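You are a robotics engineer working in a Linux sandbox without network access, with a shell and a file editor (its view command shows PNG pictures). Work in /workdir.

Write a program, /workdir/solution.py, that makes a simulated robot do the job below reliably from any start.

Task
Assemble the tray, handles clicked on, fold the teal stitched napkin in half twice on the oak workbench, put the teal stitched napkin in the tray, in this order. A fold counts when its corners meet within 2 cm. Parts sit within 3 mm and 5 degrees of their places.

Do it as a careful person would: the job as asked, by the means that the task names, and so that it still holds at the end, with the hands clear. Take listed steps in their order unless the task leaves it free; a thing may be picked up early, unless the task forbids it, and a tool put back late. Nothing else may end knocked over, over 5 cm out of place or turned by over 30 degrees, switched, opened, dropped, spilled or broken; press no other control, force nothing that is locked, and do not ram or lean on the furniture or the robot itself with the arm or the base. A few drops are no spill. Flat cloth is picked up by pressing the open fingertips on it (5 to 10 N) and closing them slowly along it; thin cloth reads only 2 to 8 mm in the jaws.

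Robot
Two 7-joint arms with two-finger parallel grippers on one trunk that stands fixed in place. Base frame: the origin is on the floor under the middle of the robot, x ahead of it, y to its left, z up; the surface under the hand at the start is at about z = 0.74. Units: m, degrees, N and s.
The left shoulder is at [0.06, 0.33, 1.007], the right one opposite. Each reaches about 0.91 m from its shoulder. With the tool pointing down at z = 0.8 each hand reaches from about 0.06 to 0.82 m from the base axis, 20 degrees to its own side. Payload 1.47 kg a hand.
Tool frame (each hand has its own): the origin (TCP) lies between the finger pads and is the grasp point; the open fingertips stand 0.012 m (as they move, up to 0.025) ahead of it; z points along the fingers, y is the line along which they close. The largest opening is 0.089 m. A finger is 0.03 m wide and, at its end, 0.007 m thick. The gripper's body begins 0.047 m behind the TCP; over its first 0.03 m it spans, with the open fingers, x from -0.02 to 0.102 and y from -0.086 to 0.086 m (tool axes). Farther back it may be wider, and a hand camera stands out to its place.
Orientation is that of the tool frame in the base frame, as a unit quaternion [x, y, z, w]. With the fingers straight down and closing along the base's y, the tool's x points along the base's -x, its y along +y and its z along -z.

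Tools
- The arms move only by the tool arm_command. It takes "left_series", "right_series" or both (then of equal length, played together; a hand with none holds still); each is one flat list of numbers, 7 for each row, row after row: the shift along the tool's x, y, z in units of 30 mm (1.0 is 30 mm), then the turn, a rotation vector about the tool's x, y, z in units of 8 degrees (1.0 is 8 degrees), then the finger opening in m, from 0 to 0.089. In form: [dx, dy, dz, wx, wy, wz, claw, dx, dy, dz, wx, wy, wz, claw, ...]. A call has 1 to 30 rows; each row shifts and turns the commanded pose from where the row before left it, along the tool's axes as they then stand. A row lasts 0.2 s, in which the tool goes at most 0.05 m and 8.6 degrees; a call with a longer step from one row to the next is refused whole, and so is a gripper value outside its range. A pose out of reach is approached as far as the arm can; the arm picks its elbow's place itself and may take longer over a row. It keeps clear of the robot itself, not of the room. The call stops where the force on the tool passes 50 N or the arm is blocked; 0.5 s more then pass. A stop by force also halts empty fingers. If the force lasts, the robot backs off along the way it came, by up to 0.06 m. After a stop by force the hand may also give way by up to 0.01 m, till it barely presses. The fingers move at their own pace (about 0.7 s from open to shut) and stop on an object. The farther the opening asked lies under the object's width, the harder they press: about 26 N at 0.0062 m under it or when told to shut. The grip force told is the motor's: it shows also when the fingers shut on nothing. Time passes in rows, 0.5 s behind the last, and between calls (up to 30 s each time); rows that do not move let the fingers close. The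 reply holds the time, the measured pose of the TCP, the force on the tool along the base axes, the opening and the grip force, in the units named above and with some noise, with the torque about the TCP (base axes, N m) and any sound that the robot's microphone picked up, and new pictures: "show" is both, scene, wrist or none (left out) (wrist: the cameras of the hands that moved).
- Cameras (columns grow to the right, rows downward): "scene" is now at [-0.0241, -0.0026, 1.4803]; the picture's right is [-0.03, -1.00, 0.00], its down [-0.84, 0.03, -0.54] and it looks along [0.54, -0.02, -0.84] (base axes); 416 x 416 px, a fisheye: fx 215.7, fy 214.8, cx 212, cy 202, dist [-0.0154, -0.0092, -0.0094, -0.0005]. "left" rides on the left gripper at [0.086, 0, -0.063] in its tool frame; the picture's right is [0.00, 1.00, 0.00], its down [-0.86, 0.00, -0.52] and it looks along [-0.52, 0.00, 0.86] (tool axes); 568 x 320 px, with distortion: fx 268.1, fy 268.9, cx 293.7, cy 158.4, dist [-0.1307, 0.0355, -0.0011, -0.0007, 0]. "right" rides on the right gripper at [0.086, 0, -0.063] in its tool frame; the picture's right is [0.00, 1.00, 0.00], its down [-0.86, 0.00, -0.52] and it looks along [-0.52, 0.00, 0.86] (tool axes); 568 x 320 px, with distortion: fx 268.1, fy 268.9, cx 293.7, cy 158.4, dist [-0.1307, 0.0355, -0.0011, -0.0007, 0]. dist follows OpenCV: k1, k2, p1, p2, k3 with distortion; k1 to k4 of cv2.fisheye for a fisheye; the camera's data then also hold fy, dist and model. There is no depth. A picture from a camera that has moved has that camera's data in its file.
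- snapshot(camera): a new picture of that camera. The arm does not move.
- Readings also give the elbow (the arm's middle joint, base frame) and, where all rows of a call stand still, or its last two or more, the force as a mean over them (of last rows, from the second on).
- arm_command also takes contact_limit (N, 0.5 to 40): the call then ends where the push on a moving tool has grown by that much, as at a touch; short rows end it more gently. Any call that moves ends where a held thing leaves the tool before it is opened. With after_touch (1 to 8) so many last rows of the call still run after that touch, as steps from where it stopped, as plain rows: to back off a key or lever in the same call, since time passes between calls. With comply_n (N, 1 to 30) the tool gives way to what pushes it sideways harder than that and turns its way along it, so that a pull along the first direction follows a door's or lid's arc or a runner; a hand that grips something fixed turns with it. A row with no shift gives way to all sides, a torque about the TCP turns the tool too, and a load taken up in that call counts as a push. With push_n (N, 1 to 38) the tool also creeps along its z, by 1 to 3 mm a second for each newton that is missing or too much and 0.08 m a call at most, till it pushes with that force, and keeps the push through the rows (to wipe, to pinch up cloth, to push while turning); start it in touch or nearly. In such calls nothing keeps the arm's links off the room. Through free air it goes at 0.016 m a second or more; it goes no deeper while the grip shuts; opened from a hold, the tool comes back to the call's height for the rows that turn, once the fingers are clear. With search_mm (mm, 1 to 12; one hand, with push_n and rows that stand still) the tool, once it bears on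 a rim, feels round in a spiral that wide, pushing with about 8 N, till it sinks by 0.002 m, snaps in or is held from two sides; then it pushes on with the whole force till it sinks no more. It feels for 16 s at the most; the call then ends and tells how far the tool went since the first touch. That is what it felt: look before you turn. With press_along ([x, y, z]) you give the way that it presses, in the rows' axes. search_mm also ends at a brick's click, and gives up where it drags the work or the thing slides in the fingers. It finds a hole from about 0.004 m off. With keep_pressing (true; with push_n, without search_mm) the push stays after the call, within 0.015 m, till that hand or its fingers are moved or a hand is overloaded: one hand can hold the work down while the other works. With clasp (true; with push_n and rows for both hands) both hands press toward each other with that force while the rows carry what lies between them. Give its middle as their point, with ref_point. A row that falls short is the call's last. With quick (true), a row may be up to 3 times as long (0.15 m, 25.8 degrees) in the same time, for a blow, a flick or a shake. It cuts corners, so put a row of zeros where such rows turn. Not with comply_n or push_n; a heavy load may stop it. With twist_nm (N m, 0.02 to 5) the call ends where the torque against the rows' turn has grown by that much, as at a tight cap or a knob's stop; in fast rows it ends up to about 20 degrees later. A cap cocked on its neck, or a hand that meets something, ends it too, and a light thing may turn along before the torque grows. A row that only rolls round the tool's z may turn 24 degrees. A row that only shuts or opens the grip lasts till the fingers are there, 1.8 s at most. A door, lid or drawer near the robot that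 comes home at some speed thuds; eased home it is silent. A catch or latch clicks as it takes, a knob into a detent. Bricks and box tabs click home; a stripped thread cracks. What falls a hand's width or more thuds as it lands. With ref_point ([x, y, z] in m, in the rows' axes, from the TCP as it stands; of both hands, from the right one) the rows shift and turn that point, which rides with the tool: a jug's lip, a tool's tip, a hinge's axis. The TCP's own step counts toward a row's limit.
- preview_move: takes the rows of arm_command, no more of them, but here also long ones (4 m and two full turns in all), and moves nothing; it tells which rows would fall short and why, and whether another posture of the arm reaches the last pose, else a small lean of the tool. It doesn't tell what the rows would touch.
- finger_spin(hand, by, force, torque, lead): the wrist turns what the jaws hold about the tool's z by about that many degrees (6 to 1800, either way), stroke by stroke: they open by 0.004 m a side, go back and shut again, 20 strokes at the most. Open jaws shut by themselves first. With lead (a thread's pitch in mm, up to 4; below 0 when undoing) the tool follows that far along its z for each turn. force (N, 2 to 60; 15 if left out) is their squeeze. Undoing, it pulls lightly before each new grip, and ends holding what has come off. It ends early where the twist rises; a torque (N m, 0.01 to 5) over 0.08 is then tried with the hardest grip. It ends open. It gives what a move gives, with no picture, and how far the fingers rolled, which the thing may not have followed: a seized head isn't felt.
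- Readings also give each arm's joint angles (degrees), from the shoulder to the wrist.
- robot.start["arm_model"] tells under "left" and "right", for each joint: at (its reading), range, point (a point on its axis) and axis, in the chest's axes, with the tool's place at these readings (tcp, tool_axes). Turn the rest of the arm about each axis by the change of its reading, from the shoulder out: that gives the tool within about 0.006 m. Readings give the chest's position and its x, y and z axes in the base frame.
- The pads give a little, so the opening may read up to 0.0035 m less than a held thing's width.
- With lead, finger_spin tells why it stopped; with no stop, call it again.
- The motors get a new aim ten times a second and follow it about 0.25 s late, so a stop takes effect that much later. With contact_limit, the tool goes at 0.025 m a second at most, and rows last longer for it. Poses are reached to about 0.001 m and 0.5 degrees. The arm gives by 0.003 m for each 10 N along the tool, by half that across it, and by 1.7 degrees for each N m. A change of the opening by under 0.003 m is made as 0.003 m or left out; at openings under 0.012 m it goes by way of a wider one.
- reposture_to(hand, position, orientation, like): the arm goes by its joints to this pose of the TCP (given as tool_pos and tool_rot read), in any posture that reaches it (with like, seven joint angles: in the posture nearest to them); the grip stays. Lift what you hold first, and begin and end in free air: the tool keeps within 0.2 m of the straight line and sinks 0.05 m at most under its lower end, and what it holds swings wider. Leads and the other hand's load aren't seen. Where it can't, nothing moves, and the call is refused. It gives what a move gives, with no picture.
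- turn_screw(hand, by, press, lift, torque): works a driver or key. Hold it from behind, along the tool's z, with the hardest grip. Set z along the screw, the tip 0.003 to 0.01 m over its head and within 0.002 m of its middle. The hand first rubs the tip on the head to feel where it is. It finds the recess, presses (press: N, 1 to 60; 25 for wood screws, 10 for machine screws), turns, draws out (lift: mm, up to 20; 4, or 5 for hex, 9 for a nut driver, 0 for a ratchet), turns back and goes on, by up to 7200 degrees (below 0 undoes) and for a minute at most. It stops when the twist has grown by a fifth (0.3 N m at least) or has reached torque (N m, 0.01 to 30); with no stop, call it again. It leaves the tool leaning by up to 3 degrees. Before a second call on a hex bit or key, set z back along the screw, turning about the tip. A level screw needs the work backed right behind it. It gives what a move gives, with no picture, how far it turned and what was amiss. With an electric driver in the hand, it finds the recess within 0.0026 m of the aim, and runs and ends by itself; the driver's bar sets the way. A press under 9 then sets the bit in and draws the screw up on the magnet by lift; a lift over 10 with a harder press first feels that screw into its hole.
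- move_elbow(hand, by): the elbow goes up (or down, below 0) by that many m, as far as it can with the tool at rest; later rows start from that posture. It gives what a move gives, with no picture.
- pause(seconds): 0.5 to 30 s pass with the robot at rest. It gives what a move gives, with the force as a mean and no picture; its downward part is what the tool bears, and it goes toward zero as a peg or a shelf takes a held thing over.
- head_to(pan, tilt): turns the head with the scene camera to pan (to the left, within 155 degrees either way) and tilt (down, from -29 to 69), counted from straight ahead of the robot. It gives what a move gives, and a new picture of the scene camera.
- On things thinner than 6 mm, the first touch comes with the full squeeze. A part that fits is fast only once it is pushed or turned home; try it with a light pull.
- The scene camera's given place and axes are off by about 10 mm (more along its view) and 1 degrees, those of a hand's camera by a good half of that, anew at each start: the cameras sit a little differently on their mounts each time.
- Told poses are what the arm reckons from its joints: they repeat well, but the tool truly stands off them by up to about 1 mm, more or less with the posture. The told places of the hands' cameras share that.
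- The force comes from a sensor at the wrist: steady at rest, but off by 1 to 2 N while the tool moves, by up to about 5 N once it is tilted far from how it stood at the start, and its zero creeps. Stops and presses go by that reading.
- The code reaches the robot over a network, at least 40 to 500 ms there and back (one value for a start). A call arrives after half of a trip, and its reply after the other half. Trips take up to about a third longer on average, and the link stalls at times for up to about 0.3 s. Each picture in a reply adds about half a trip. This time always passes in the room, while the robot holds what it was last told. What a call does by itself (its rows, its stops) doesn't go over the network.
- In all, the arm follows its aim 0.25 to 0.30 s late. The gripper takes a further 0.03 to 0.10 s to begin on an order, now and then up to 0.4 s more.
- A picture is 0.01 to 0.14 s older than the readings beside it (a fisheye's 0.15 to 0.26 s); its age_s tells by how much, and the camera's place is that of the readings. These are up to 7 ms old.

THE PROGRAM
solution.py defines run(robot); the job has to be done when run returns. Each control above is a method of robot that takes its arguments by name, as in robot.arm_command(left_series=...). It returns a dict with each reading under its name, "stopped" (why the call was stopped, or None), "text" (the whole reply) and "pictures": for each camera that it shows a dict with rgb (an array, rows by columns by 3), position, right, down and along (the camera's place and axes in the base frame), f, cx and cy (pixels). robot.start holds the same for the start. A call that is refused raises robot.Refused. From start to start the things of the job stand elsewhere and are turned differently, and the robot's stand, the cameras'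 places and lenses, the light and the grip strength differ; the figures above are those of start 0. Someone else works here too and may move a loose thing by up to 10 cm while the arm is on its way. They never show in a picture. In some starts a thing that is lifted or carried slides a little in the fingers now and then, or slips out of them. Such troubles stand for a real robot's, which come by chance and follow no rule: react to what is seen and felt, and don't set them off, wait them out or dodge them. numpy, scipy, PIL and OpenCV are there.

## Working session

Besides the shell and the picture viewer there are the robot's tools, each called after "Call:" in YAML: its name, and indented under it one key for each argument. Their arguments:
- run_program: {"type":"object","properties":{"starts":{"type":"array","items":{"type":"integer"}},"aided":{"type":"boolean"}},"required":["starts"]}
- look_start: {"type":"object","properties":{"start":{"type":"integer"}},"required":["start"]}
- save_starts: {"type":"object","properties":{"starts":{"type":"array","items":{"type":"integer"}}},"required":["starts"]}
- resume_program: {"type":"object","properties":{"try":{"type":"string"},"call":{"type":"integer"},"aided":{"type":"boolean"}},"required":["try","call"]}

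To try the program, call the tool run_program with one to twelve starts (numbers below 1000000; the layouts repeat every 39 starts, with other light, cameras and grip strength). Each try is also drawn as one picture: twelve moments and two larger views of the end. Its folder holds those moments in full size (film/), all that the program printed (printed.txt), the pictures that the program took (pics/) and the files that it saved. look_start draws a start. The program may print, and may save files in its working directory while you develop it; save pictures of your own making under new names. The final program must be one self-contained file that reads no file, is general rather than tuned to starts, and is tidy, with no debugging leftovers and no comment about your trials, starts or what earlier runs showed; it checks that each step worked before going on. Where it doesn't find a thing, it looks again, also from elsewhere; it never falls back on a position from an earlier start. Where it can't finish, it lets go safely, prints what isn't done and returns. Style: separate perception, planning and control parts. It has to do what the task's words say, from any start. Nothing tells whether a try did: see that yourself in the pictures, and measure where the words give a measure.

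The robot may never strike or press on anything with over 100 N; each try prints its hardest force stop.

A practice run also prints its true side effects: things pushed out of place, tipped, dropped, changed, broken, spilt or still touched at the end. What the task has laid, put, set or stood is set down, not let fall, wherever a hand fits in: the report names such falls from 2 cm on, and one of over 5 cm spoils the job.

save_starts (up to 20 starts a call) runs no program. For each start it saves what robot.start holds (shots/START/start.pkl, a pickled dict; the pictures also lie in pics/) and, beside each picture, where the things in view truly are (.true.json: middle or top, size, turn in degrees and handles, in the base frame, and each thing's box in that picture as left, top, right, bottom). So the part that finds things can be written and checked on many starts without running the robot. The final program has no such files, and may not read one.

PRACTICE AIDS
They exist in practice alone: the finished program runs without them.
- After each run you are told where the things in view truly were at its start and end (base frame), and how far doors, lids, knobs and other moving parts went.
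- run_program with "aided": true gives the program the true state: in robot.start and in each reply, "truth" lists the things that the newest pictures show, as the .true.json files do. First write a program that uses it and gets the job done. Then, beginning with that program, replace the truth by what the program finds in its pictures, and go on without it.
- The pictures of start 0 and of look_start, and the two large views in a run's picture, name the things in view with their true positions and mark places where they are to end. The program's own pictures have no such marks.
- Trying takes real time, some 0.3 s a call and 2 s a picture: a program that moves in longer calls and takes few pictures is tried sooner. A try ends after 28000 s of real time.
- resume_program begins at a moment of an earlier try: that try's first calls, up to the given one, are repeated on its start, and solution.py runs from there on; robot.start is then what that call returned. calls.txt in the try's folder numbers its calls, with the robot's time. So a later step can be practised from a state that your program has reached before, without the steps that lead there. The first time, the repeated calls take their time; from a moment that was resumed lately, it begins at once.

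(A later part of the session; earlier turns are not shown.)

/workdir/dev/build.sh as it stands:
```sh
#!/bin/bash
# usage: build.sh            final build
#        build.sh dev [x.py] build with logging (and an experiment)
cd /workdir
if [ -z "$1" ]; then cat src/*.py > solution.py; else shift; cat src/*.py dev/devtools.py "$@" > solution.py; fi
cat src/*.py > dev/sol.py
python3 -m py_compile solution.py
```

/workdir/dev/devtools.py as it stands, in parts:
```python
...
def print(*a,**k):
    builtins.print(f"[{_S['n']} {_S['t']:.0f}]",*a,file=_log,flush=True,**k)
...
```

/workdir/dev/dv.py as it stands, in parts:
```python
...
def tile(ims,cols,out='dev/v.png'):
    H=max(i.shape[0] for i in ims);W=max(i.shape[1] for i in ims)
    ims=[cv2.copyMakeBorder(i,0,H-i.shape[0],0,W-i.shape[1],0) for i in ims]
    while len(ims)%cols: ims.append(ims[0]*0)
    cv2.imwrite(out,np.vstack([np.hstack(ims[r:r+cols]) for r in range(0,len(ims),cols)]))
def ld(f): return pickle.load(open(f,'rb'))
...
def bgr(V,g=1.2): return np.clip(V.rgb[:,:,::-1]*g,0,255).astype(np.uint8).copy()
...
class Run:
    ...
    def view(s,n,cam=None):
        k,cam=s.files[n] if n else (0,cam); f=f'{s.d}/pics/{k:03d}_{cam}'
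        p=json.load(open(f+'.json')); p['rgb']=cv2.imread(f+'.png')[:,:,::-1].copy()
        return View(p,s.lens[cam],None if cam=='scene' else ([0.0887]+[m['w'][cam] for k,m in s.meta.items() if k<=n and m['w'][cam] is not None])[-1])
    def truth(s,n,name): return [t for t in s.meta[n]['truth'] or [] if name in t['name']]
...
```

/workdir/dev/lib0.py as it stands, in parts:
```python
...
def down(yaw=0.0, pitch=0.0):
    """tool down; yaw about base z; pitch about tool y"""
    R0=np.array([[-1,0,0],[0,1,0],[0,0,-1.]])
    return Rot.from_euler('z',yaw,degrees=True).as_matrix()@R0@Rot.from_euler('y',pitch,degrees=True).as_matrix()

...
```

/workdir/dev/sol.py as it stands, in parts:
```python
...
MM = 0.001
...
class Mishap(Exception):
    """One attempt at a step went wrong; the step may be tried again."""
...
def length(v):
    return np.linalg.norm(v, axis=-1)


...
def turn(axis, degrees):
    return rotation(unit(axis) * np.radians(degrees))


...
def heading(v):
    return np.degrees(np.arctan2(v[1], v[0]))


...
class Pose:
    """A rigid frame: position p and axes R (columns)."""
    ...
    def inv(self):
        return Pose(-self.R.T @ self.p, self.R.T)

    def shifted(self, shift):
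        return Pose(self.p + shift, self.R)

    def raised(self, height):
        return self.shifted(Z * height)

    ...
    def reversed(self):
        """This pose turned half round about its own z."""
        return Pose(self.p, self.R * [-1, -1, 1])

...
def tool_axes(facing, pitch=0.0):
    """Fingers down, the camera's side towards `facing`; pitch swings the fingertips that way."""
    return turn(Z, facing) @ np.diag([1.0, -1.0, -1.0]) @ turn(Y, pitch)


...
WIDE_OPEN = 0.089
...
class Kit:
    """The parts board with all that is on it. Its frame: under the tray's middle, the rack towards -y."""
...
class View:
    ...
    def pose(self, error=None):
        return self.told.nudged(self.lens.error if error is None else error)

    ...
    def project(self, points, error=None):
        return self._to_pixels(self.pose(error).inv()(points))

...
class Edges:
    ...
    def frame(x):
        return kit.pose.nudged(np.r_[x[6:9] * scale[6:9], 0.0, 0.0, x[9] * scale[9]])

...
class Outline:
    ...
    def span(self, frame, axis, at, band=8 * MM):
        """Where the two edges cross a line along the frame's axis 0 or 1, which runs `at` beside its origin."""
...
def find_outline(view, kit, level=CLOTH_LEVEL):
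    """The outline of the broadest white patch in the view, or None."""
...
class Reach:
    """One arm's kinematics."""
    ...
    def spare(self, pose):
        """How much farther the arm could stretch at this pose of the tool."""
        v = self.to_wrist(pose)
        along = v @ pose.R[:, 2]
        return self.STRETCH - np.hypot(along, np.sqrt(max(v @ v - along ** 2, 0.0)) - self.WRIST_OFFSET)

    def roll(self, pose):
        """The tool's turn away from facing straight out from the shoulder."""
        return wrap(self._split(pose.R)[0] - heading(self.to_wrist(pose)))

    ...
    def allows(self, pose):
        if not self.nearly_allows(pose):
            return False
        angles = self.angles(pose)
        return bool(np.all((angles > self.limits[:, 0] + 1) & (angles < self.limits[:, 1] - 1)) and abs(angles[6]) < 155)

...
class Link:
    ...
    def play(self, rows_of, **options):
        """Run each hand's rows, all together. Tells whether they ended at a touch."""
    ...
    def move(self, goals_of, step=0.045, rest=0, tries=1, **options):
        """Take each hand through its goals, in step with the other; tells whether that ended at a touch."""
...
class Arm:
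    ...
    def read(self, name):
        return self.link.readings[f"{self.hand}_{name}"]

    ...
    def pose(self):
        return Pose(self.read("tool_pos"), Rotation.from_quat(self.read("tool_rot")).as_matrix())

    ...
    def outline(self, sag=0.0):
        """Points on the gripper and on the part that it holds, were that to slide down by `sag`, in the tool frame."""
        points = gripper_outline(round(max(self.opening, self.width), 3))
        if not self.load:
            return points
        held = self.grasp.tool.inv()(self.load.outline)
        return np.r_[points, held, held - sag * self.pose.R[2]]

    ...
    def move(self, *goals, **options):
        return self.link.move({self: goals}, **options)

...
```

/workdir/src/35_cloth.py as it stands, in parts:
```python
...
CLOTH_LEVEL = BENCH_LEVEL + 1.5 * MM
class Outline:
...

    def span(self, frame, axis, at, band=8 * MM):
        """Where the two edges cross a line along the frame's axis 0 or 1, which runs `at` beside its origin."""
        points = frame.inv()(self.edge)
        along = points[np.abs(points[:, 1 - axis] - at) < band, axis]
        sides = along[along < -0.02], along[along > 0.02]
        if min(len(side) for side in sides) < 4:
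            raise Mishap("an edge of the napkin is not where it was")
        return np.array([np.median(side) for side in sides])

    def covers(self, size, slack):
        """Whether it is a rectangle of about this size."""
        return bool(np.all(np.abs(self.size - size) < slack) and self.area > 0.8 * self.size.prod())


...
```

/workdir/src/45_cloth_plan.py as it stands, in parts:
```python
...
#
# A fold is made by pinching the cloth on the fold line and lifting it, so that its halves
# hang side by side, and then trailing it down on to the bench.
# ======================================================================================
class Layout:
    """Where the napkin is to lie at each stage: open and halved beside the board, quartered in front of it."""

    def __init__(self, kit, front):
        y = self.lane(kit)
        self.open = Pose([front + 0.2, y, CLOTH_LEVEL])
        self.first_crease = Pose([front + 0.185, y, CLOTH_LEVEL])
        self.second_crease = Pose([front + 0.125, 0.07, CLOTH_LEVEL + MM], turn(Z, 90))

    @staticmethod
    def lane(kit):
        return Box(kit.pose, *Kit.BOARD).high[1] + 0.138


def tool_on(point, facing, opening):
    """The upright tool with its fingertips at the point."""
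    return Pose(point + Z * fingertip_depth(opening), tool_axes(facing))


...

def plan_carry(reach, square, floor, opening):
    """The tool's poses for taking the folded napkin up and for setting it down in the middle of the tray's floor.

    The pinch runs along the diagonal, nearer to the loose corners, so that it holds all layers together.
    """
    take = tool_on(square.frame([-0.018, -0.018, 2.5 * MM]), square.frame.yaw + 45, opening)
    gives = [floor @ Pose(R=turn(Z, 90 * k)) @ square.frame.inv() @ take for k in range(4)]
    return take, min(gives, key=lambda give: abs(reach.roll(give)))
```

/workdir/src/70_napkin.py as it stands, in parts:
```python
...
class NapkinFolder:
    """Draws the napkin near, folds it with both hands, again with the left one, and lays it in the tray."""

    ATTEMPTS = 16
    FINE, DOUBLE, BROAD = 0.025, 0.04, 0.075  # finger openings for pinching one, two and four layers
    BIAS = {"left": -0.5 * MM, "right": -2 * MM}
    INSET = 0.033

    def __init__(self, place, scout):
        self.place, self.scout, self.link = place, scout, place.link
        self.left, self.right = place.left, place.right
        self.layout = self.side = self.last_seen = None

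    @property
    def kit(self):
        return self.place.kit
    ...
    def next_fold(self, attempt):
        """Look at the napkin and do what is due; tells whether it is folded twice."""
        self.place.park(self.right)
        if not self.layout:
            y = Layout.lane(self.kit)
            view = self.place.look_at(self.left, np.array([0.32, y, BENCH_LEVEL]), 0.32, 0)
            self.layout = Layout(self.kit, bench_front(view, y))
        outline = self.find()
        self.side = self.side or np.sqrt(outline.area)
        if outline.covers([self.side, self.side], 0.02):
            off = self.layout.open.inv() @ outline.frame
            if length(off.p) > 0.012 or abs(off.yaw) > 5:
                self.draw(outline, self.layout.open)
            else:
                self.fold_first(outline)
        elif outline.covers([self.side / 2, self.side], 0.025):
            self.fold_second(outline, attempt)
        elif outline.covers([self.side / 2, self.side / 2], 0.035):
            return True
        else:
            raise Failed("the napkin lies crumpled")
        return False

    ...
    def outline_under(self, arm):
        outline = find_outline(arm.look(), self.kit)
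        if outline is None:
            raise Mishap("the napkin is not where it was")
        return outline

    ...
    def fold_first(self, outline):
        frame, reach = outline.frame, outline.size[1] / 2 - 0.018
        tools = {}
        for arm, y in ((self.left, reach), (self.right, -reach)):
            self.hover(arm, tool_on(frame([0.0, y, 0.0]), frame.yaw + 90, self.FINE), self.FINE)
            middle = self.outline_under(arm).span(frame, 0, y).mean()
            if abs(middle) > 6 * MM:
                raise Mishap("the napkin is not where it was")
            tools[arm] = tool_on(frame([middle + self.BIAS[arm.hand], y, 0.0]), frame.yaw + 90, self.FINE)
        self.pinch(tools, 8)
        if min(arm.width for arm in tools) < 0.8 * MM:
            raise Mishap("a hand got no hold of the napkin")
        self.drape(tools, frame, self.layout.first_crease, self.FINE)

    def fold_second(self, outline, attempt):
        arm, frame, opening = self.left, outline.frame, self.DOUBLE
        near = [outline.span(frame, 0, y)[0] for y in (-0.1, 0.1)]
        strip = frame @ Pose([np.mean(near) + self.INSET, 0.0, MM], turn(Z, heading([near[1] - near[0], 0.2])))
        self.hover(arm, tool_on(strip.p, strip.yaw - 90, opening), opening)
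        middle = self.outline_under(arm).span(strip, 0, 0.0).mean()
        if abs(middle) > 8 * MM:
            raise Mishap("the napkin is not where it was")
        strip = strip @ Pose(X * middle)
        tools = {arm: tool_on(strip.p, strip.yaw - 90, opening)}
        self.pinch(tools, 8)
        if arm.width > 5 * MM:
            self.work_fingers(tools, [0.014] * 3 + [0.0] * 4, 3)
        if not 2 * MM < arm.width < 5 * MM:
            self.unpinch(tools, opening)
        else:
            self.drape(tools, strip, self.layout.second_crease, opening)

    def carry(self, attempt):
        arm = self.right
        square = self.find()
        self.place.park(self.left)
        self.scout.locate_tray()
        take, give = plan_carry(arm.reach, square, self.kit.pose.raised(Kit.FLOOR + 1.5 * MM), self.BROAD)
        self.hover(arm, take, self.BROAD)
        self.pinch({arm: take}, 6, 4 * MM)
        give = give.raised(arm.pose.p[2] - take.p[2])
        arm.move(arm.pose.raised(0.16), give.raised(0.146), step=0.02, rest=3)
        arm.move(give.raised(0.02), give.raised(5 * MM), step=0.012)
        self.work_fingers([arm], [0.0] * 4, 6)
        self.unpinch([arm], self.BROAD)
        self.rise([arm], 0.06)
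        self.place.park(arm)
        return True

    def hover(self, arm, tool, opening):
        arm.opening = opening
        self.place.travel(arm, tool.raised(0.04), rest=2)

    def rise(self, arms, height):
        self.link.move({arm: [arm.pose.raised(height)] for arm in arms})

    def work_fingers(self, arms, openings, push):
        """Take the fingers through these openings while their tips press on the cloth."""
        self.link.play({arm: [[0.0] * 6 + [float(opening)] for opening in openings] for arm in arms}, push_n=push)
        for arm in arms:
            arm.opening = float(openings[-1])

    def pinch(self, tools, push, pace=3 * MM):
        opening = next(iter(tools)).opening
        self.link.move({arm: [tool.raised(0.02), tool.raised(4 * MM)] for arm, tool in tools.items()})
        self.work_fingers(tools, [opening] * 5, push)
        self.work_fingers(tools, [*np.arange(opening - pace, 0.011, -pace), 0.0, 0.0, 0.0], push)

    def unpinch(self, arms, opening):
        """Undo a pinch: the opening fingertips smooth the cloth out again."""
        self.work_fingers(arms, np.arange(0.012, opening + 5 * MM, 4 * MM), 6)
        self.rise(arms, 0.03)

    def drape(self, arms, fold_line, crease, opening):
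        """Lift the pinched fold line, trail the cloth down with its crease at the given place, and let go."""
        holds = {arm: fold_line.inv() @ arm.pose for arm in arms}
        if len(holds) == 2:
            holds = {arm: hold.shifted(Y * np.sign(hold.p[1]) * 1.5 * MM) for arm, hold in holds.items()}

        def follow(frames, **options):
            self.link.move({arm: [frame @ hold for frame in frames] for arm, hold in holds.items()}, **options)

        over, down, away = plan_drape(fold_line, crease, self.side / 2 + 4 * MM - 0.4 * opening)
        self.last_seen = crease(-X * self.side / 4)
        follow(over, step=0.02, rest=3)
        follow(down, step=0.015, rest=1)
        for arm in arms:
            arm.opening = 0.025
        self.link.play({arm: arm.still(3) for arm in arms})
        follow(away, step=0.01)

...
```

View /workdir/v.png

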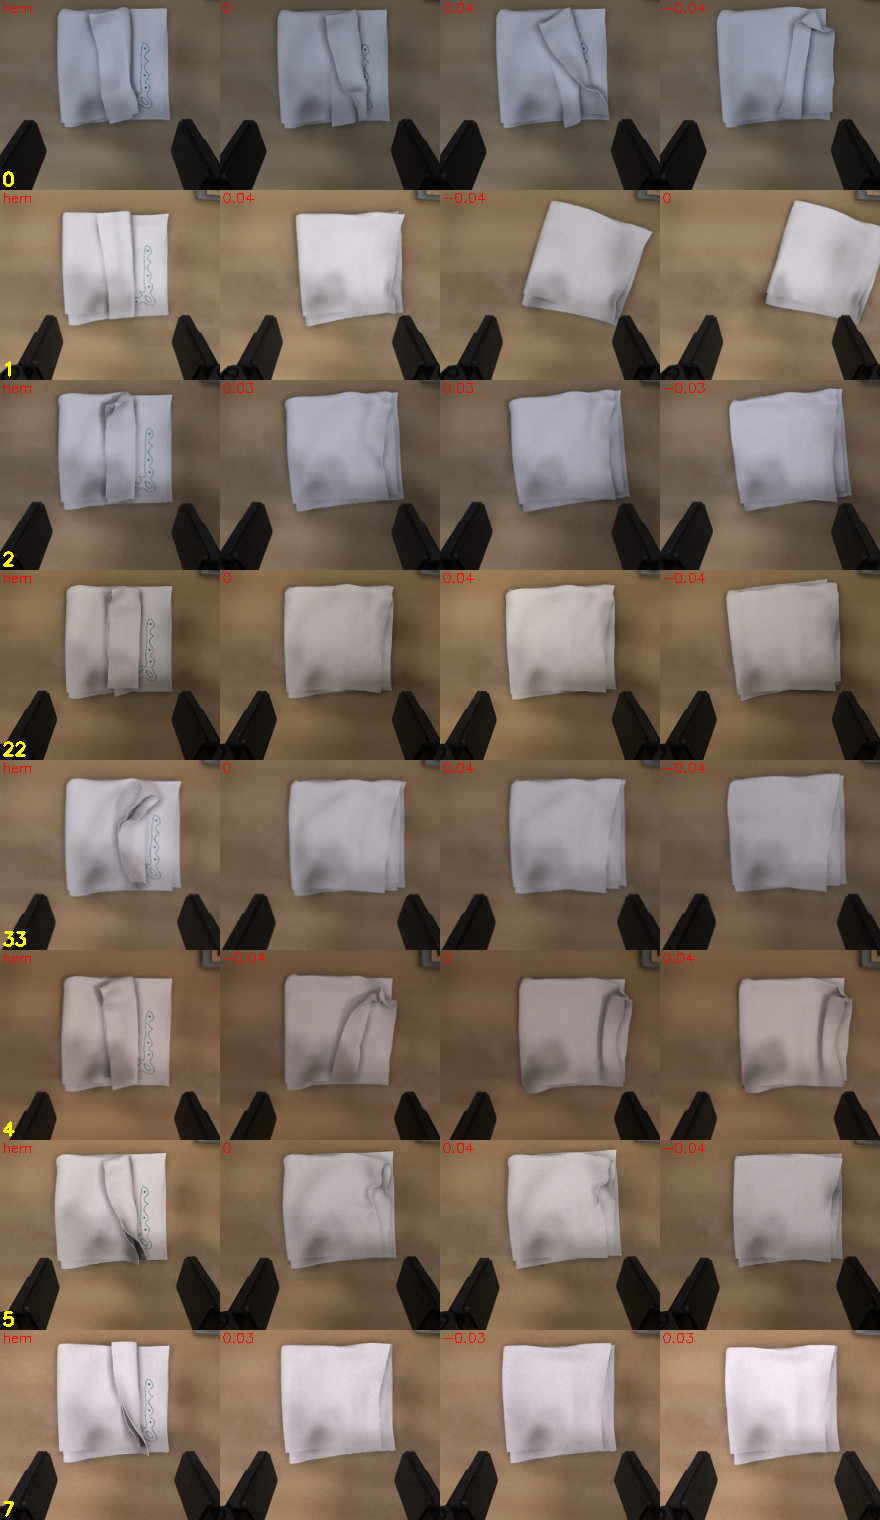

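```bash
cd /workdir && cat dev/dv.py | sed -n 1,80p; grep -hE "\] (S |O |RESULT|Mishap)" runs/046_start1/log.txt runs/046_start21/log.txt | cut -c1-150; ls runs/046_start1/pics | grep png | tr '\n' ' '
```

```text
import sys,pickle,time,json,glob,os; sys.path.insert(0,'/workdir/dev')
from sol import *
np.set_printoptions(linewidth=200,suppress=True,precision=2)
def rect(view,pose,U,V,u0,u1,v0,v1,off=(0,0,0),k=8,gain=1.5,step=5):
    u=np.arange(u0,u1,1/k);v=np.arange(v1,v0,-1/k)
    P=(np.array(off)+u[None,:,None]*np.array(U)+v[:,None,None]*np.array(V))*MM
    m=view.project(pose(P)).astype(np.float32)
    im=np.clip(cv2.remap(view.rgb[:,:,::-1].copy(),m[...,0],m[...,1],cv2.INTER_CUBIC)*gain,0,255).astype(np.uint8)
    for a in range(-300,300,step):
        x=int(round((a-u0)*k));y=int(round((v1-a)*k))
        if 0<=x<im.shape[1]: im[::8,x]=(0,255,0); cv2.putText(im,str(a),(x+1,10),0,0.35,(0,255,255),1)
        if 0<=y<im.shape[0]: im[y,::8]=(0,255,0); cv2.putText(im,str(a),(1,y-1),0,0.35,(0,255,255),1)
    return im
def tile(ims,cols,out='dev/v.png'):
    H=max(i.shape[0] for i in ims);W=max(i.shape[1] for i in ims)
    ims=[cv2.copyMakeBorder(i,0,H-i.shape[0],0,W-i.shape[1],0) for i in ims]
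    while len(ims)%cols: ims.append(ims[0]*0)
    cv2.imwrite(out,np.vstack([np.hstack(ims[r:r+cols]) for r in range(0,len(ims),cols)]))
def ld(f): return pickle.load(open(f,'rb'))
def things(s,name=None):
    out=[]
    for cam in('scene','right','left'):
        for t in json.load(open(f'/workdir/shots/{s}/pics/000_{cam}.true.json'))['things']:
            t.pop('box',None)
            if t not in out: out.append(t)
    return [t for t in out if name is None or t['name']==name]
def bgr(V,g=1.2): return np.clip(V.rgb[:,:,::-1]*g,0,255).astype(np.uint8).copy()
def clearance(P,boxes,e=0.1): return min(b.distance(P).min() for b in boxes)
class Run:
    def __init__(s,name,tag='survey'):
        s.d=f'/workdir/runs/{name}'; s.meta={m['n']:m for m in map(json.loads,open(s.d+'/meta.jsonl'))}
        s.lens={c:Lens() for c in('left','right','scene')}; s.kit=None
        if tag and os.path.exists(f'{s.d}/state_{tag}.pkl'):
            st=ld(f'{s.d}/state_{tag}.pkl')
            for c,(e,b) in st['lens'].items(): s.lens[c].error=e; s.lens[c].bench_colour=b
            s.kit=Kit(Pose(*st['kit'][:2])); s.parts=st['kit'][2]
        files=sorted((int(os.path.basename(f)[:-4].split('_')[0]),os.path.basename(f)[:-4].split('_')[1]) for f in glob.glob(s.d+'/pics/*.png'))
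        files=[f for f in files if f[0]>0]
        calls=[n for n,m in sorted(s.meta.items()) if m['name'] in('snapshot','head_to')]
        s.files=dict(zip(calls,files[len(files)-len(calls):] if len(files)>len(calls) else files)); s.pics=[(n,f[1]) for n,f in s.files.items()]
    def view(s,n,cam=None):
        k,cam=s.files[n] if n else (0,cam); f=f'{s.d}/pics/{k:03d}_{cam}'
        p=json.load(open(f+'.json')); p['rgb']=cv2.imread(f+'.png')[:,:,::-1].copy()
        return View(p,s.lens[cam],None if cam=='scene' else ([0.0887]+[m['w'][cam] for k,m in s.meta.items() if k<=n and m['w'][cam] is not None])[-1])
    def truth(s,n,name): return [t for t in s.meta[n]['truth'] or [] if name in t['name']]
def zoom(V,centre,half=60,k=4,g=1.3):
    c=np.round(V.project(centre)).astype(int) if len(centre)==3 else np.array(centre); o=c-half
    im=cv2.warpAffine(bgr(V,g),np.float32([[k,0,-o[0]*k+(k-1)/2],[0,k,-o[1]*k+(k-1)/2]]),(2*half*k,2*half*k),flags=cv2.INTER_CUBIC)
    def draw(P,col=(0,255,0),line=False):
        q=np.round(((V.project(P)-o)*k+(k-1)/2)*8).astype(np.int32)
        if line: cv2.polylines(im,[q],False,col,1,cv2.LINE_AA,3)
        else:
            for a in q: cv2.circle(im,tuple(a.tolist()),8,col,-1,cv2.LINE_AA,3)
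    return im,draw
def draw_handle(draw,H,col=(0,255,0)):
    draw(H(BAIL_LINE),col,True)
    for i,j in itertools.combinations(range(8),2):
        if bin(i^j).count('1')==1: draw(H(CLIP_CORNERS[[i,j]]),col,True)
def recal(r):
    T=np.array(things(int(r.d.split('start')[1])%39,'tray')[0]['top'])
    for l in r.lens.values(): l.error=np.zeros(6)
    K=Kit(Pose(at_level(T,0.74)))
    p,_=calibrate([r.view(k) for k,c in r.pics if c=='right'][:3],K,(30,30,.25,5)); r.kit=Kit(p)
    calibrate([r.view(k) for k,c in r.pics if c=='left'][:2],r.kit,(.3,.3,.1,.1))
    return r
def tpose(t):
    h=t['size'][2]/2; P=Pose(t['centre'],turn(Z,t['yaw'])@turn(X,t['tilt'])); return P@Pose([0,0,-h])
def draw_edges(im,V,E,pose,solids=(),span=2.5):
    pts,nor,pix,n=E.match(V,pose,span,solids); e=edge_misfit(V,pose,(pts,nor,pix,n))
    keep=V.sees(pose(E.points+0.5*MM*E.outward),solids)
    for q in V.project(pose(E.points[keep])): cv2.circle(im,tuple(np.round(q).astype(int).tolist()),1,(0,0,255),-1)
    for q,a in zip(V.project(pose(pts)),e):
        cv2.circle(im,tuple(np.round(q).astype(int).tolist()),1,(0,255,0) if abs(a)<1 else (255,0,0),-1)
    return im
[26 50] O [620, 292] -19.8 [256, 252] 0.92
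[36 66] O [418, 233] -1.2 [254, 251] 0.93
[46 78] O [401, 229] -0.1 [254, 251] 0.93
[53 112] S pinch1 w [2.3, 2.0] aim [-10.9, -2.9] in [-10, 10, -11, 11]
[57 126] RESULT1 [[-14, -8], [-2, -8]] 10 hang [-123, -105, -121, -118]
[62 136] O [333, 226] 2.9 [131, 254] 0.92
[67 146] S pinch w 2.9 aim [30.1, -1.8] in [29, 26, -20, -22] lat [-7, -7, -4, -4]
[67 146] S held w 2.9 in [29, 26, -20, -22] lat [-7, -7, -4, -4]
[72 160] RESULT2 32 [[4, -1], [11, -11], [-13, 10], [-4, 3]] 36 hang [-95, -101, -109, -98]
[75 164] O [348, 76] -0.0 [123, 138] 0.8
[77 166] O [346, 72] 1.1 [123, 133] 0.8
[79 167] O [347, 72] 1.1 [122, 133] 0.81
[88 192] S pinch w 7.5 aim [49.6, -1.0] in [-1, -1, -1, -3] lat [4, 1, 4, 6]
[95 212] RESULT3 30 42 at [-9, 2]
[97 215] O [587, -22] -1.3 [126, 134] 0.79
[26 48] O [736, 255] 7.0 [256, 251] 0.93
[32 55] O [736, 255] 7.2 [255, 252] 0.93
[42 72] O [487, 229] 0.6 [255, 252] 0.93
[44 76] Mishap: the napkin is not where it was.
[49 83] O [488, 229] 0.4 [256, 252] 0.93
[56 97] S pinch1 w [2.0, 2.0] aim [-0.5, -2.8] in [-10, 12, -11, 12]
[60 110] RESULT1 [[3, 1], [-1, 0]] 13 hang [-114, -115, -117, -115]
[63 118] O [421, 229] -0.2 [132, 254] 0.91
[68 127] S pinch w 2.4 aim [32.1, -2.1] in [22, 26, -23, -26] lat [-8, -10, -15, -16]
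[68 127] S held w 2.4 in [22, 26, -23, -26] lat [-8, -10, -15, -16]
[73 142] RESULT2 34 [[-4, -18], [2, -13], [-2, 16], [5, 15]] 18 hang [-103, -98, -97, -97]
[76 145] O [435, 20] -10.0 [147, 138] 0.88
[78 146] O [435, 20] -10.0 [147, 138] 0.87
[87 169] S pinch w 7.1 aim [55.0, -0.1] in [-6, -1, 10, 12] lat [7, 4, 6, 7]
[94 189] RESULT3 32 38 at [-5, 1]
[96 192] O [683, -30] 7.3 [134, 134] 0.79
000_left.png 000_right.png 000_scene.png 005_scene.png 007_scene.png 009_right.png 012_right.png 014_right.png 018_left.png 021_left.png 023_scene.png 025_scene.png 028_left.png 031_left.png 041_left.png 044_left.png 053_left.png 056_left.png 058_left.png 061_right.png 076_left.png 079_left.png 083_left.png 092_left.png 095_left.png 097_left.png 100_right.png 103_right.png 119_right.png 120_scene.png 
```

```bash
cd /workdir && cat src/20_camera.py | sed -n 1,135p
```

```text
# ======================================================================================
# Perception: cameras and general fitting
# ======================================================================================
class Lens:
    """What is learnt about one camera: how it sits on its mount and how it renders the bench."""

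    def __init__(self):
        self.error = np.zeros(6)
        self.bench_colour = None


class View:
    """One picture, with the mapping between its pixels and the base frame."""

    def __init__(self, picture, lens, opening=None):
        self.lens, self.data, self.opening = lens, picture, opening
        u, _, vt = np.linalg.svd(np.array([picture["right"], picture["down"], picture["along"]]).T)
        self.told = Pose(picture["position"], u @ vt)
        self.tool = self.told @ CAMERA_SEAT.inv()
        self.fingers = [] if opening is None else finger_boxes(self.tool, opening)
        self.rgb = picture["rgb"].astype(np.float32)
        self.height, self.width = self.rgb.shape[:2]
        self.wood = cv2.GaussianBlur(self.rgb @ np.float32([0.5, 0.5, 0.0]), (0, 0), 0.6)
        self.logs = np.log(cv2.GaussianBlur(self.rgb, (0, 0), 0.7) + 3.0)
        if lens.bench_colour is None:
            self.learn_bench_colour()

    def learn_bench_colour(self):
        """The bench is the commonest warm colour on the level where it stands."""
        grid = np.mgrid[0.3:0.95:0.01, -0.8:0.6:0.01].reshape(2, -1).T
        pixels = self.project(np.c_[grid, np.full(len(grid), BENCH_LEVEL)])
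        column, row = pixels[self.inside(pixels)].astype(int).T
        colours = self.logs[row, column]
        colours = colours[colours[:, 1] > np.percentile(colours[:, 1], 30)]
        tints = np.diff(colours, axis=1)
        support = (length(tints[:, None] - tints[None, ::5]) < 0.05).sum(1) * (tints.sum(1) < -0.15)
        self.lens.bench_colour = np.median(colours[length(tints - tints[np.argmax(support)]) < 0.05], axis=0)

    def colours(self):
        """Redness, blueness and brightness of each pixel, as log ratios to the bench's."""
        red, green, blue = np.moveaxis(self.logs - self.lens.bench_colour, -1, 0)
        return red - green, blue - green, green

    def pose(self, error=None):
        return self.told.nudged(self.lens.error if error is None else error)

    @property
    def eye(self):
        return self.pose().p

    def _to_pixels(self, q):
        d = self.data
        k = d["dist"]
        depth = np.maximum(q[..., 2], 1e-3)
        x, y = q[..., 0] / depth, q[..., 1] / depth
        r2 = x * x + y * y
        if d["model"] == "fisheye":
            r = np.sqrt(r2) + 1e-12
            t = np.arctan(r)
            scale = t * (1 + k[0] * t ** 2 + k[1] * t ** 4 + k[2] * t ** 6 + k[3] * t ** 8) / r
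            u, v = x * scale, y * scale
        else:
            bounded = np.minimum(r2, 3.0)
            scale = 1 + bounded * (k[0] + bounded * (k[1] + bounded * k[4]))
            u = x * scale + 2 * k[2] * x * y + k[3] * (r2 + 2 * x * x)
            v = y * scale + k[2] * (r2 + 2 * y * y) + 2 * k[3] * x * y
        return np.stack([u * d["f"] + d["cx"], v * d["fy"] + d["cy"]], -1)

    def project(self, points, error=None):
        return self._to_pixels(self.pose(error).inv()(points))

    def rays(self, pixels):
        """Directions (base frame) in which the camera sees these pixels."""
        pixels = np.asarray(pixels, float)
        q = np.zeros(pixels.shape[:-1] + (3,)) + Z
        for _ in range(20):
            q[..., :2] += (pixels - self._to_pixels(q)) / self.data["f"]
        return unit(q @ self.pose().R.T)

    def on_level(self, pixels, z):
        rays = self.rays(pixels)
        return self.eye + rays * ((z - self.eye[2]) / np.minimum(rays[..., 2], -1e-3))[..., None]

    def pixels_per_metre(self, point):
        return self.data["f"] / max(self.pose().inv()(point)[2], 0.02)

    def inside(self, pixels, border=2):
        return ((pixels[..., 0] > border) & (pixels[..., 0] < self.width - 1 - border)
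                & (pixels[..., 1] > border) & (pixels[..., 1] < self.height - 1 - border))

    def sees(self, points, solids=()):
        return self.inside(self.project(points), 4) & ~hidden_by([*solids, *self.fingers], self.eye, points)

    def silhouette(self, box):
        mask, points = np.zeros((self.height, self.width), np.uint8), box.skin(0.05)
        pixels = self.project(points[self.pose().inv()(points)[:, 2] > 0.01])
        if len(pixels):
            cv2.fillConvexPoly(mask, cv2.convexHull(np.round(pixels).astype(np.int32)), 1)
        return mask

    def from_above(self, image, centre, half, step, blank=0.0):
        """The image as it would look from straight above: rows along x, columns along y."""
        ticks = np.arange(-half, half + step / 2, step)
        points = centre + ticks[:, None, None] * X + ticks[None, :, None] * Y
        pixels = self.project(points).astype(np.float32)
        flat = cv2.remap(image.astype(np.float32), pixels[..., 0], pixels[..., 1], cv2.INTER_LINEAR)
        return np.where(self.sees(points), flat, np.float32(blank)), points


def sample(image, pixels):
    return map_coordinates(image, [pixels[..., 1], pixels[..., 0]], order=1, mode="nearest")


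def ramp(values, zero, one):
    return np.clip((values - zero) / (one - zero), 0.0, 1.0)


def grown(mask, pixels):
    return cv2.dilate(mask.astype(np.uint8), np.ones((2 * pixels + 1,) * 2)) > 0


def softened(residuals, scale):
    """Residuals whose squares grow slowly beyond `scale`, so that false matches count little."""
    return np.sign(residuals) * scale * np.sqrt(np.log1p((residuals / scale) ** 2))


class Edges:
    """Points on a thing's edges, with each edge's direction and the way off its bright face."""

    def __init__(self, segments, spacing=4 * MM):
        points, along, outward = [], [], []
        for a, b, out in segments:
            a, b = np.array(a) * MM, np.array(b) * MM
```

```bash
cd /workdir && cat > dev/t_o1.py <<'E'
exec(open('/workdir/dev/dv.py').read())
ims=[]
for name,ns in(('046_start1',(46,48)),('046_start21',(42,44))):
    r=Run(name)
    for n in ns:
        V=r.view(n); o=find_outline(V,r.kit); im=bgr(V,1.0)
        for q in V.project(o.edge): im[int(round(q[1])),int(round(q[0]))]=(0,0,255)
        t=r.truth(n,'teal')
        if t:
            for q in V.project(np.array(t[0]['own_corners'])): cv2.circle(im,tuple(np.round(q).astype(int).tolist()),2,(0,255,0),-1)
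        ims.append(im)
tile(ims,2,'v.png')
E
python3 dev/t_o1.py
```

```text
(no output)
```

View /workdir/v.png

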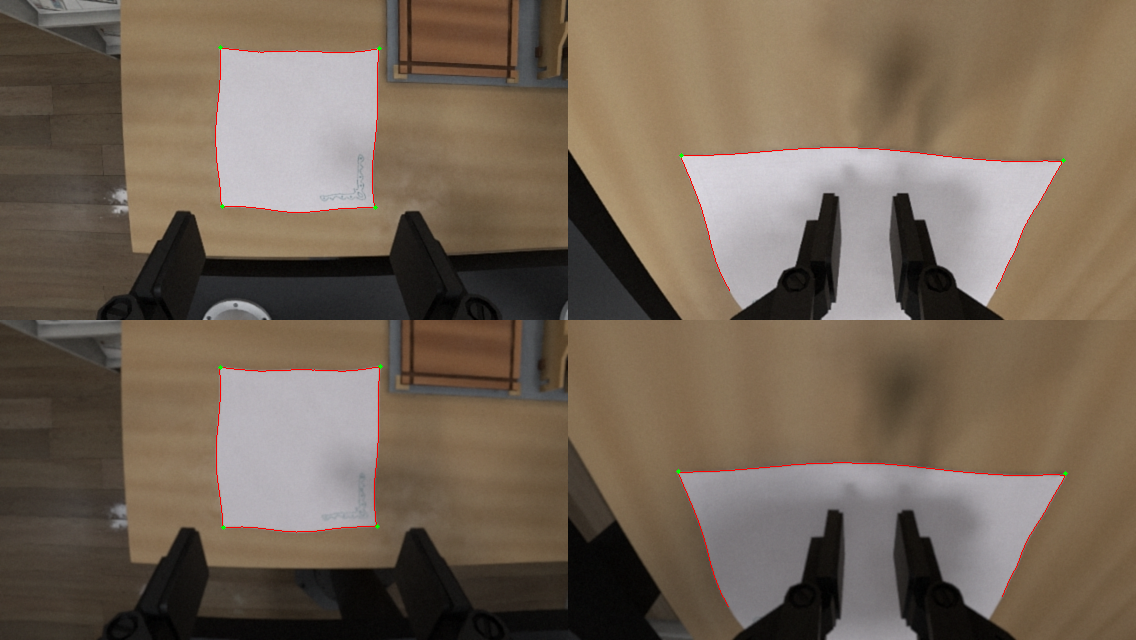

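```bash
cd /workdir && cat > dev/t_o1.py <<'E'
exec(open('/workdir/dev/dv.py').read())
for name,ns in(('046_start1',(46,48)),('046_start21',(42,44)),('046_start21',(49,51))):
    r=Run(name); o=find_outline(r.view(ns[0]),r.kit); F=o.frame; y=o.size[1]/2-0.018
    o2=find_outline(r.view(ns[1]),r.kit); print(name,o.span(F,0,y)*1000,o2.span(F,0,y)*1000,F.inv()(np.array(r.truth(ns[1],'teal')[0]['own_corners']))[:,:2].T*1000)
    p=F.inv()(o2.edge); print(np.sort(p[np.abs(p[:,1]-y)<0.008,0]*1000).round()[::4])
E
python3 dev/t_o1.py
```

```text
046_start1 [-117.98  126.69] [-118.62  107.45] [[ 127.83  128.32 -118.69 -119.18]
 [-128.16  115.84  118.33 -125.68]]
[-119. -119. -119. -119. -118. -118.   77.   80.   82.   85.   88.   91.   94.   96.   99.  102.  105.  107.  110.  113.  116.  119.  122.  125.  126.  127.  127.  128.  128.]
046_start21 [-119.84  125.77] [-119.43  106.37] [[ 128.87  127.47 -119.53 -118.14]
 [-127.66  117.37  117.99 -127.04]]
[-120. -120. -119. -119. -119. -119.   86.   89.   92.   95.   97.  100.  103.  106.  108.  111.  126.  126.  127.  127.  128.  128.]
046_start21 [-121.33  124.7 ] [-121.17  124.65] [[ 127.75  125.26 -121.75 -119.26]
 [-126.9   118.12  117.64 -127.38]]
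[-122. -121. -121. -121. -121. -121.  124.  124.  125.  125.  126.]
```

```bash
cd /workdir && cat dev/t_n1.py; sed -n 1,75p src/40_plan.py; grep -n "def locate_tray" -A22 src/60_tray.py
```

```text
exec(open('/workdir/dev/dv.py').read())
for s in (0,10,2):
    r=Run(f'045_start{s}',None); V0=r.view(0,'left'); T=np.array(things(s,'tray')[0]['top']); K=Kit(Pose(at_level(T,0.74)))
    for n in [n for n,c in r.pics if c=='left'][::2]:
        V=r.view(n); t=time.time(); o=find_outline(V,K); print(s,n,o and (o.frame.p,o.frame.yaw,o.size*1000,o.is_whole),time.time()-t)
    print('front',bench_front(V,Layout.lane(K))-T[0])
st=ld('/workdir/shots/0/start.pkl'); RL,RR=Reach(st,'left'),Reach(st,'right')
for T in [(0.588,-0.175),(0.588,-0.025),(0.638,0.025),(0.688,-0.175),(0.688,-0.025),(0.688,0.025)]:
    K=Kit(Pose([*T,0.74])); Y_=Layout(K,T[0]-0.385); out=[]
    for R,y in((RL,0.104),(RR,-0.104)):
        hold=tool_on(np.array([0,y,0]),90,0); fr=sum(plan_drape(Y_.open,Y_.first_crease,0.116),[]); out.append((round(min(R.spare(f@hold) for f in fr)*1000),all(R.allows(f@hold) for f in fr)))
    hold=tool_on(np.zeros(3),-90,0); fr=sum(plan_drape(Y_.first_crease@Pose([-0.09,0,0],turn(Z,90)),Y_.second_crease,0.11),[]); out.append([RL.allows(f@hold) for f in fr].count(False))
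    class Sq: frame=Pose(Y_.second_crease([-0.06,-0.028,0]))
    for R in(RL,RR):
        a,b,sp=plan_carry(R,Sq,K.pose.raised(0.0155),0.075); out.append((round(sp*1000),round(R.roll(a)),round(R.roll(b)),R.allows(a),R.allows(b),R.allows(a.raised(0.16)),R.allows(b.raised(0.146))))
    print(T,out)


# ======================================================================================
# Planning: what an arm can reach, where it looks from, how it grips and which way it goes
# ======================================================================================
class Reach:
    """One arm's kinematics."""

    WRIST_BACK, WRIST_OFFSET, STRETCH = 0.247, 0.076, 0.6485

    def __init__(self, readings, hand):
        model = readings["arm_model"][hand]
        chest = Pose(readings["chest position"], np.array(readings["chest axes"]).T)
        self.points, self.axes = chest(model["point"]), unit(model["axis"]) @ chest.R.T
        self.shoulder, self.zero_angles = self.points[0], np.radians(model["at"])
        self.zero_tool = chest @ Pose(model["tcp"], np.array(model["tool_axes"]).T)
        self.limits = np.array(model["range"], float)

    def to_wrist(self, pose):
        return pose.p - self.WRIST_BACK * pose.R[:, 2] - self.shoulder

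    def spare(self, pose):
        """How much farther the arm could stretch at this pose of the tool."""
        v = self.to_wrist(pose)
        along = v @ pose.R[:, 2]
        return self.STRETCH - np.hypot(along, np.sqrt(max(v @ v - along ** 2, 0.0)) - self.WRIST_OFFSET)

    def roll(self, pose):
        """The tool's turn away from facing straight out from the shoulder."""
        return wrap(self._split(pose.R)[0] - heading(self.to_wrist(pose)))

    @staticmethod
    def _split(R):
        """Axes as (facing, lean): the upright tool's heading and the turn that leans it."""
        axis = np.array([R[1, 2], -R[0, 2], 0.0])
        lean = unit(axis) * np.arctan2(length(axis), -R[2, 2])
        return heading(rotation(lean).T @ R[:, 0]), lean

    def _forward(self, angles):
        frame, points, axes = Pose(), [], []
        for point, axis, angle in zip(self.points, self.axes, angles - self.zero_angles):
            points.append(frame(point))
            axes.append(frame.R @ axis)
            R = rotation(axis * angle)
            frame = frame @ Pose(point - R @ point, R)
        return frame @ self.zero_tool, np.array(points), np.array(axes)

    def angles(self, goal):
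        """Joint angles for the pose with the elbow straight up, whatever the joints' limits."""
        angles = np.radians([heading(self.to_wrist(goal)), 20.0, 0.0, 110.0, 0.0, 50.0, -self.roll(goal)])
        for _ in range(40):
            tool, points, axes = self._forward(angles)
            error = np.r_[goal.p - tool.p, 0.3 * rotation_vector(goal.R @ tool.R.T)]
            if length(error) < 2 * MM:
                break
            jacobian = np.r_[np.cross(axes, tool.p - points).T, 0.3 * axes.T] * [1, 1, 0, 1, 1, 1, 1]
            step = jacobian.T @ np.linalg.solve(jacobian @ jacobian.T + 1e-4 * np.eye(6), error)
            angles = angles + step * min(1.0, 0.3 / max(np.abs(step).max(), 1e-9))
        return np.degrees(angles)

    def nearly_allows(self, pose):
        return self.spare(pose) > 3 * MM and abs(self.roll(pose)) < 150

    def allows(self, pose):
        if not self.nearly_allows(pose):
            return False
        angles = self.angles(pose)
        return bool(np.all((angles > self.limits[:, 0] + 1) & (angles < self.limits[:, 1] - 1)) and abs(angles[6]) < 155)

    def between(self, a, b, step, count=1):
        """Poses from a (left out) to b; the wrist goes the way round that keeps it in range."""
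        (facing, lean_a), (facing_b, lean_b) = self._split(a.R), self._split(b.R)
        swing = self.roll(b) - self.roll(a)
        swing += wrap(facing_b - facing - swing)
        angle = abs(swing) + np.degrees(length(lean_b - lean_a))
51:    def locate_tray(self):
52-        for attempt in range(3):
53-            views = self.place.look_twice(self.arm, self.kit.pose(Z * Kit.FLOOR), 0.26)
54-            if self.track_tray(views, 0.02):
55-                return
56-            self.place.park(self.arm)
57-            view = self.place.overview(pan=(-5, -25, 15)[attempt])
58-            pose = spot_kit(view, self.kit.pose.p, 0.2, self.kit.pose.yaw + np.arange(-60.0, 61.0, 2.0))
59-            if pose:
60-                self.kit.move_to(pose)
61-                self.bench = free_bench(view, BENCH_LEVEL)
62-        raise Mishap("the tray is not in sight")
63-
64-    def is_in_tray(self, part):
65-        return np.abs(self.kit.pose.inv()(part.middle)[:2]).max() < 0.1
66-
67-    def locate(self, part):
68-        measure, search = ((self.measure_handle, self.search_for_handle) if part.kind == "handle"
69-                           else (self.measure_side, self.search_for_side))
70-        if not measure(part):
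71-            believed = self.kit.pose
72-            self.locate_tray()
73-            if length(self.kit.pose.p - believed.p) < 5 * MM or not measure(part):
```

```bash
cd /workdir && python3 - <<'E'
import re
p='src/35_cloth.py'; s=open(p).read()
a=s.index('    def span(self'); b=s.index('    def covers(self')
s=s[:a]+'''    def extent(self, ray, band=8 * MM):
        """How far the napkin reaches along the x axis of the frame `ray`."""
        points = ray.inv()(self.edge)
        along = points[(np.abs(points[:, 1]) < band) & (points[:, 0] > 0), 0]
        if len(along) < 4:
            raise Mishap("an edge of the napkin is not where it was")
        return np.median(along[along > along.max() - 4 * MM])

    def centred(self, ray):
        """The frame shifted along its x axis to midway between two edges."""
        return ray @ Pose(X * (self.extent(ray) - self.extent(ray.reversed())) / 2)

    def centre_line(self):
        """For a napkin halved towards the robot: the frame along its middle, parallel to its corners, x to the left."""
        rays = [(self.frame @ Pose(Y * y)).reversed() for y in (-0.105, 0.105)]
        right, left = (ray(X * self.extent(ray)) for ray in rays)
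        line = Pose((left + right) / 2, turn(Z, heading(left - right)))
        return self.centred(line @ Pose([0.0, -self.size[1] / 4, MM]))

'''+s[b:]
open(p,'w').write(s)

p='src/45_cloth_plan.py'; s=open(p).read()
s=s.replace('''# A fold is made by pinching the cloth on the fold line and lifting it, so that its halves
# hang side by side, and then trailing it down on to the bench.
''','''# The first fold is made by pinching the fold line and lifting it, so that the halves hang side
# by side, and trailing them down. For the second, one end is pinched and turned over on to the
# other; the hem that the pinch leaves is then stroked out.
''')
s=s.replace('''        self.second_crease = Pose([front + 0.125, 0.07, CLOTH_LEVEL + MM], turn(Z, 90))
''','')
s=s.replace('''"""Where the napkin is to lie at each stage: open and halved beside the board, quartered in front of it."""''','''"""Where the napkin is folded: beside the board, near the bench's front edge."""''')
a=s.index('def plan_carry')
s=s[:a]+'''def plan_turnover(start, end, stages, lean=20.0):
    """Frames on the arch over which a pinched end goes; the stages run from 0 to 1."""
    height = 0.45 * length(end.p - start.p) - 0.005
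    return [Pose(start.p + (end.p - start.p) * (1 - np.cos(t * np.pi)) / 2 + Z * (height * np.sin(t * np.pi) + 0.01 * t),
                 start.R @ turn(Y, -lean * t)) for t in stages]


'''+s[a:]
open(p,'w').write(s)

p='src/70_napkin.py'; s=open(p).read()
s=s.replace('''    INSET = 0.033
''','''    FLAP, SLACK, STROKE = 0.032, 7.5 * MM, 5
''')
s=s.replace('''        self.layout = self.side = self.last_seen = None
''','''        self.layout = self.side = self.last_seen = None
        self.strokes = []
''')
s=s.replace('''            self.fold_second(outline, attempt)
        elif outline.covers([self.side / 2, self.side / 2], 0.035):
            return True
''','''            self.fold_second(outline)
        elif outline.covers([self.side / 2, self.side / 2], 0.035):
            if not self.strokes:
                return True
            self.stroke(outline, self.strokes.pop(0))
''')
s=s.replace('''            self.hover(arm, tool_on(frame([0.0, y, 0.0]), frame.yaw + 90, self.FINE), self.FINE)
            middle = self.outline_under(arm).span(frame, 0, y).mean()
            if abs(middle) > 6 * MM:
                raise Mishap("the napkin is not where it was")
            tools[arm] = tool_on(frame([middle + self.BIAS[arm.hand], y, 0.0]), frame.yaw + 90, self.FINE)
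''','''            guess = outline.centred(frame @ Pose(Y * y))
            self.hover(arm, tool_on(guess.p, frame.yaw + 90, self.FINE), self.FINE)
            middle = self.outline_under(arm).centred(guess)
            if length(middle.p - guess.p) > 5 * MM:
                raise Mishap("the napkin is not where it was")
            tools[arm] = tool_on(middle(X * self.BIAS[arm.hand]), frame.yaw + 90, self.FINE)
''')
a=s.index('    def fold_second'); b=s.index('    def carry')
s=s[:a]+'''    def fold_second(self, outline):
        arm, line, opening = self.left, outline.centre_line(), self.DOUBLE
        half = outline.extent(line)
        self.hover(arm, tool_on(line(X * (half - self.FLAP)), line.yaw - 90, opening), opening)
        end = self.outline_under(arm).extent(line)
        if abs(end - half) > 6 * MM:
            raise Mishap("the napkin is not where it was")
        start = line @ Pose(X * (end - self.FLAP))
        self.pinch({arm: tool_on(start.p, line.yaw - 90, opening)}, 10)
        hold = start.inv() @ arm.pose

        def goal(rest):
            """Where the pinch belongs when so much of the strip lies ahead of it."""
            return start @ Pose([2 * (half - rest) + self.SLACK, 2 * MM, 0.0])

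        def follow(frames):
            arm.move(*[frame @ hold for frame in frames], step=0.012, rest=2)

        rising = plan_turnover(start, goal(2 * half - self.FLAP - 0.015), [0.1, 0.2, 0.35, 0.5])
        follow(rising)
        halfway = self.outline_under(arm)
        if arm.width < 1.5 * MM or halfway.extent(line, 0.1) > half - 0.025:
            follow([*rising[::-1], start.raised(5 * MM)])
            raise Mishap("a layer of the napkin stayed behind")
        over = goal(start.inv()(line.p)[0] * -1 + halfway.extent(line.reversed()))
        follow(plan_turnover(start, over, [0.65, 0.8, 0.9, 1.0]))
        self.work_fingers([arm], [0.03] * 4)
        arm.move((over @ hold).shifted(0.06 * Z - 0.01 * line.R[:, 0]), step=0.008)
        self.last_seen, self.strokes = line(-X * half / 2), [-0.03, 0.035]

    def stroke(self, outline, aside):
        """Pin the quartered napkin with one fingertip, and sweep the other out over its loose ends."""
        arm, openings = self.left, np.linspace(0.012, WIDE_OPEN, 13)
        tool = tool_on(outline.frame([aside, 0.082 - outline.size[1] / 2, 4 * MM]), outline.frame.yaw, openings[0])
        self.hover(arm, tool, openings[0])
        arm.move(tool.raised(4 * MM))
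        self.work_fingers([arm], [openings[0]] * 5, push_n=self.STROKE)
        sweep = (openings[1] - openings[0]) / 2 / 0.03
        self.link.play({arm: [[0.0, sweep, 0.0, 0.0, 0.0, 0.0, opening] for opening in openings[1:]]}, push_n=self.STROKE)
        arm.opening = WIDE_OPEN
        self.rise([arm], 0.03)

'''+s[b:]
s=s.replace('''    def work_fingers(self, arms, openings, push):
        """Take the fingers through these openings while their tips press on the cloth."""
        self.link.play({arm: [[0.0] * 6 + [float(opening)] for opening in openings] for arm in arms}, push_n=push)
''','''    def work_fingers(self, arms, openings, **options):
        self.link.play({arm: [[0.0] * 6 + [float(opening)] for opening in openings] for arm in arms}, **options)
''')
s=s.replace("[opening] * 5, push)","[opening] * 5, push_n=push)").replace("0.0, 0.0, 0.0], push)","0.0, 0.0, 0.0], push_n=push)").replace("4 * MM), 6)","4 * MM), push_n=6)").replace("[0.0] * 4, 6)","[0.0] * 4, push_n=6)")
s=s.replace('''        if len(holds) == 2:
            holds = {arm: hold.shifted(Y * np.sign(hold.p[1]) * 1.5 * MM) for arm, hold in holds.items()}
''','''        holds = {arm: hold.shifted(Y * np.sign(hold.p[1]) * 1.5 * MM) for arm, hold in holds.items()}
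''')
open(p,'w').write(s)
E
dev/build.sh dev && cat > dev/t_n1.py <<'E'
exec(open('/workdir/dev/dv.py').read())
st=ld('/workdir/shots/0/start.pkl'); RL,RR=Reach(st,'left'),Reach(st,'right')
for T in [(0.588,-0.175),(0.588,-0.025),(0.638,-0.125),(0.638,0.025),(0.688,-0.175),(0.688,-0.025),(0.688,0.025)]:
    K=Kit(Pose([*T,0.74])); Y_=Layout(K,T[0]-0.385); out=[]
    class Sq: frame=Pose(Y_.first_crease([-0.06,-0.045,0]))
    for R in(RL,RR):
        a,b=plan_carry(R,Sq,K.pose.raised(0.0155),0.075); out.append((round(R.spare(a)*1000),round(R.spare(b)*1000),round(R.roll(a)),round(R.roll(b)),R.allows(a),R.allows(b),R.allows(a.raised(0.16)),R.allows(b.raised(0.146))))
    print(T,Sq.frame.p,out)
print(tool_axes(0))
E
python3 dev/t_n1.py
```

```text
(0.588, -0.175) [0.33 0.03 0.74] [(322, 19, 97, -1, True, True, True, False), (298, 196, -9, 30, True, True, True, True)]
(0.588, -0.025) [0.33 0.18 0.74] [(425, 113, 78, -12, True, True, True, True), (170, 139, -18, 16, True, True, True, True)]
(0.638, -0.125) [0.38 0.08 0.74] [(324, 14, 86, -7, True, True, True, False), (228, 134, -8, 27, True, True, True, True)]
(0.638, 0.025) [0.38 0.23 0.74] [(403, 95, 66, -18, True, True, True, True), (102, 71, -16, 14, True, True, True, True)]
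(0.688, -0.175) [0.43 0.03 0.74] [(253, -56, 87, -6, True, False, True, False), (233, 99, 0, 32, True, True, True, True)]
(0.688, -0.025) [0.43 0.18 0.74] [(337, 27, 70, -16, True, True, True, True), (118, 50, -10, 20, True, True, True, True)]
(0.688, 0.025) [0.43 0.23 0.74] [(356, 50, 63, -20, True, True, True, True), (77, 27, -12, 16, True, True, True, True)]
[[ 1.  0.  0.]
 [ 0. -1.  0.]
 [ 0.  0. -1.]]
```

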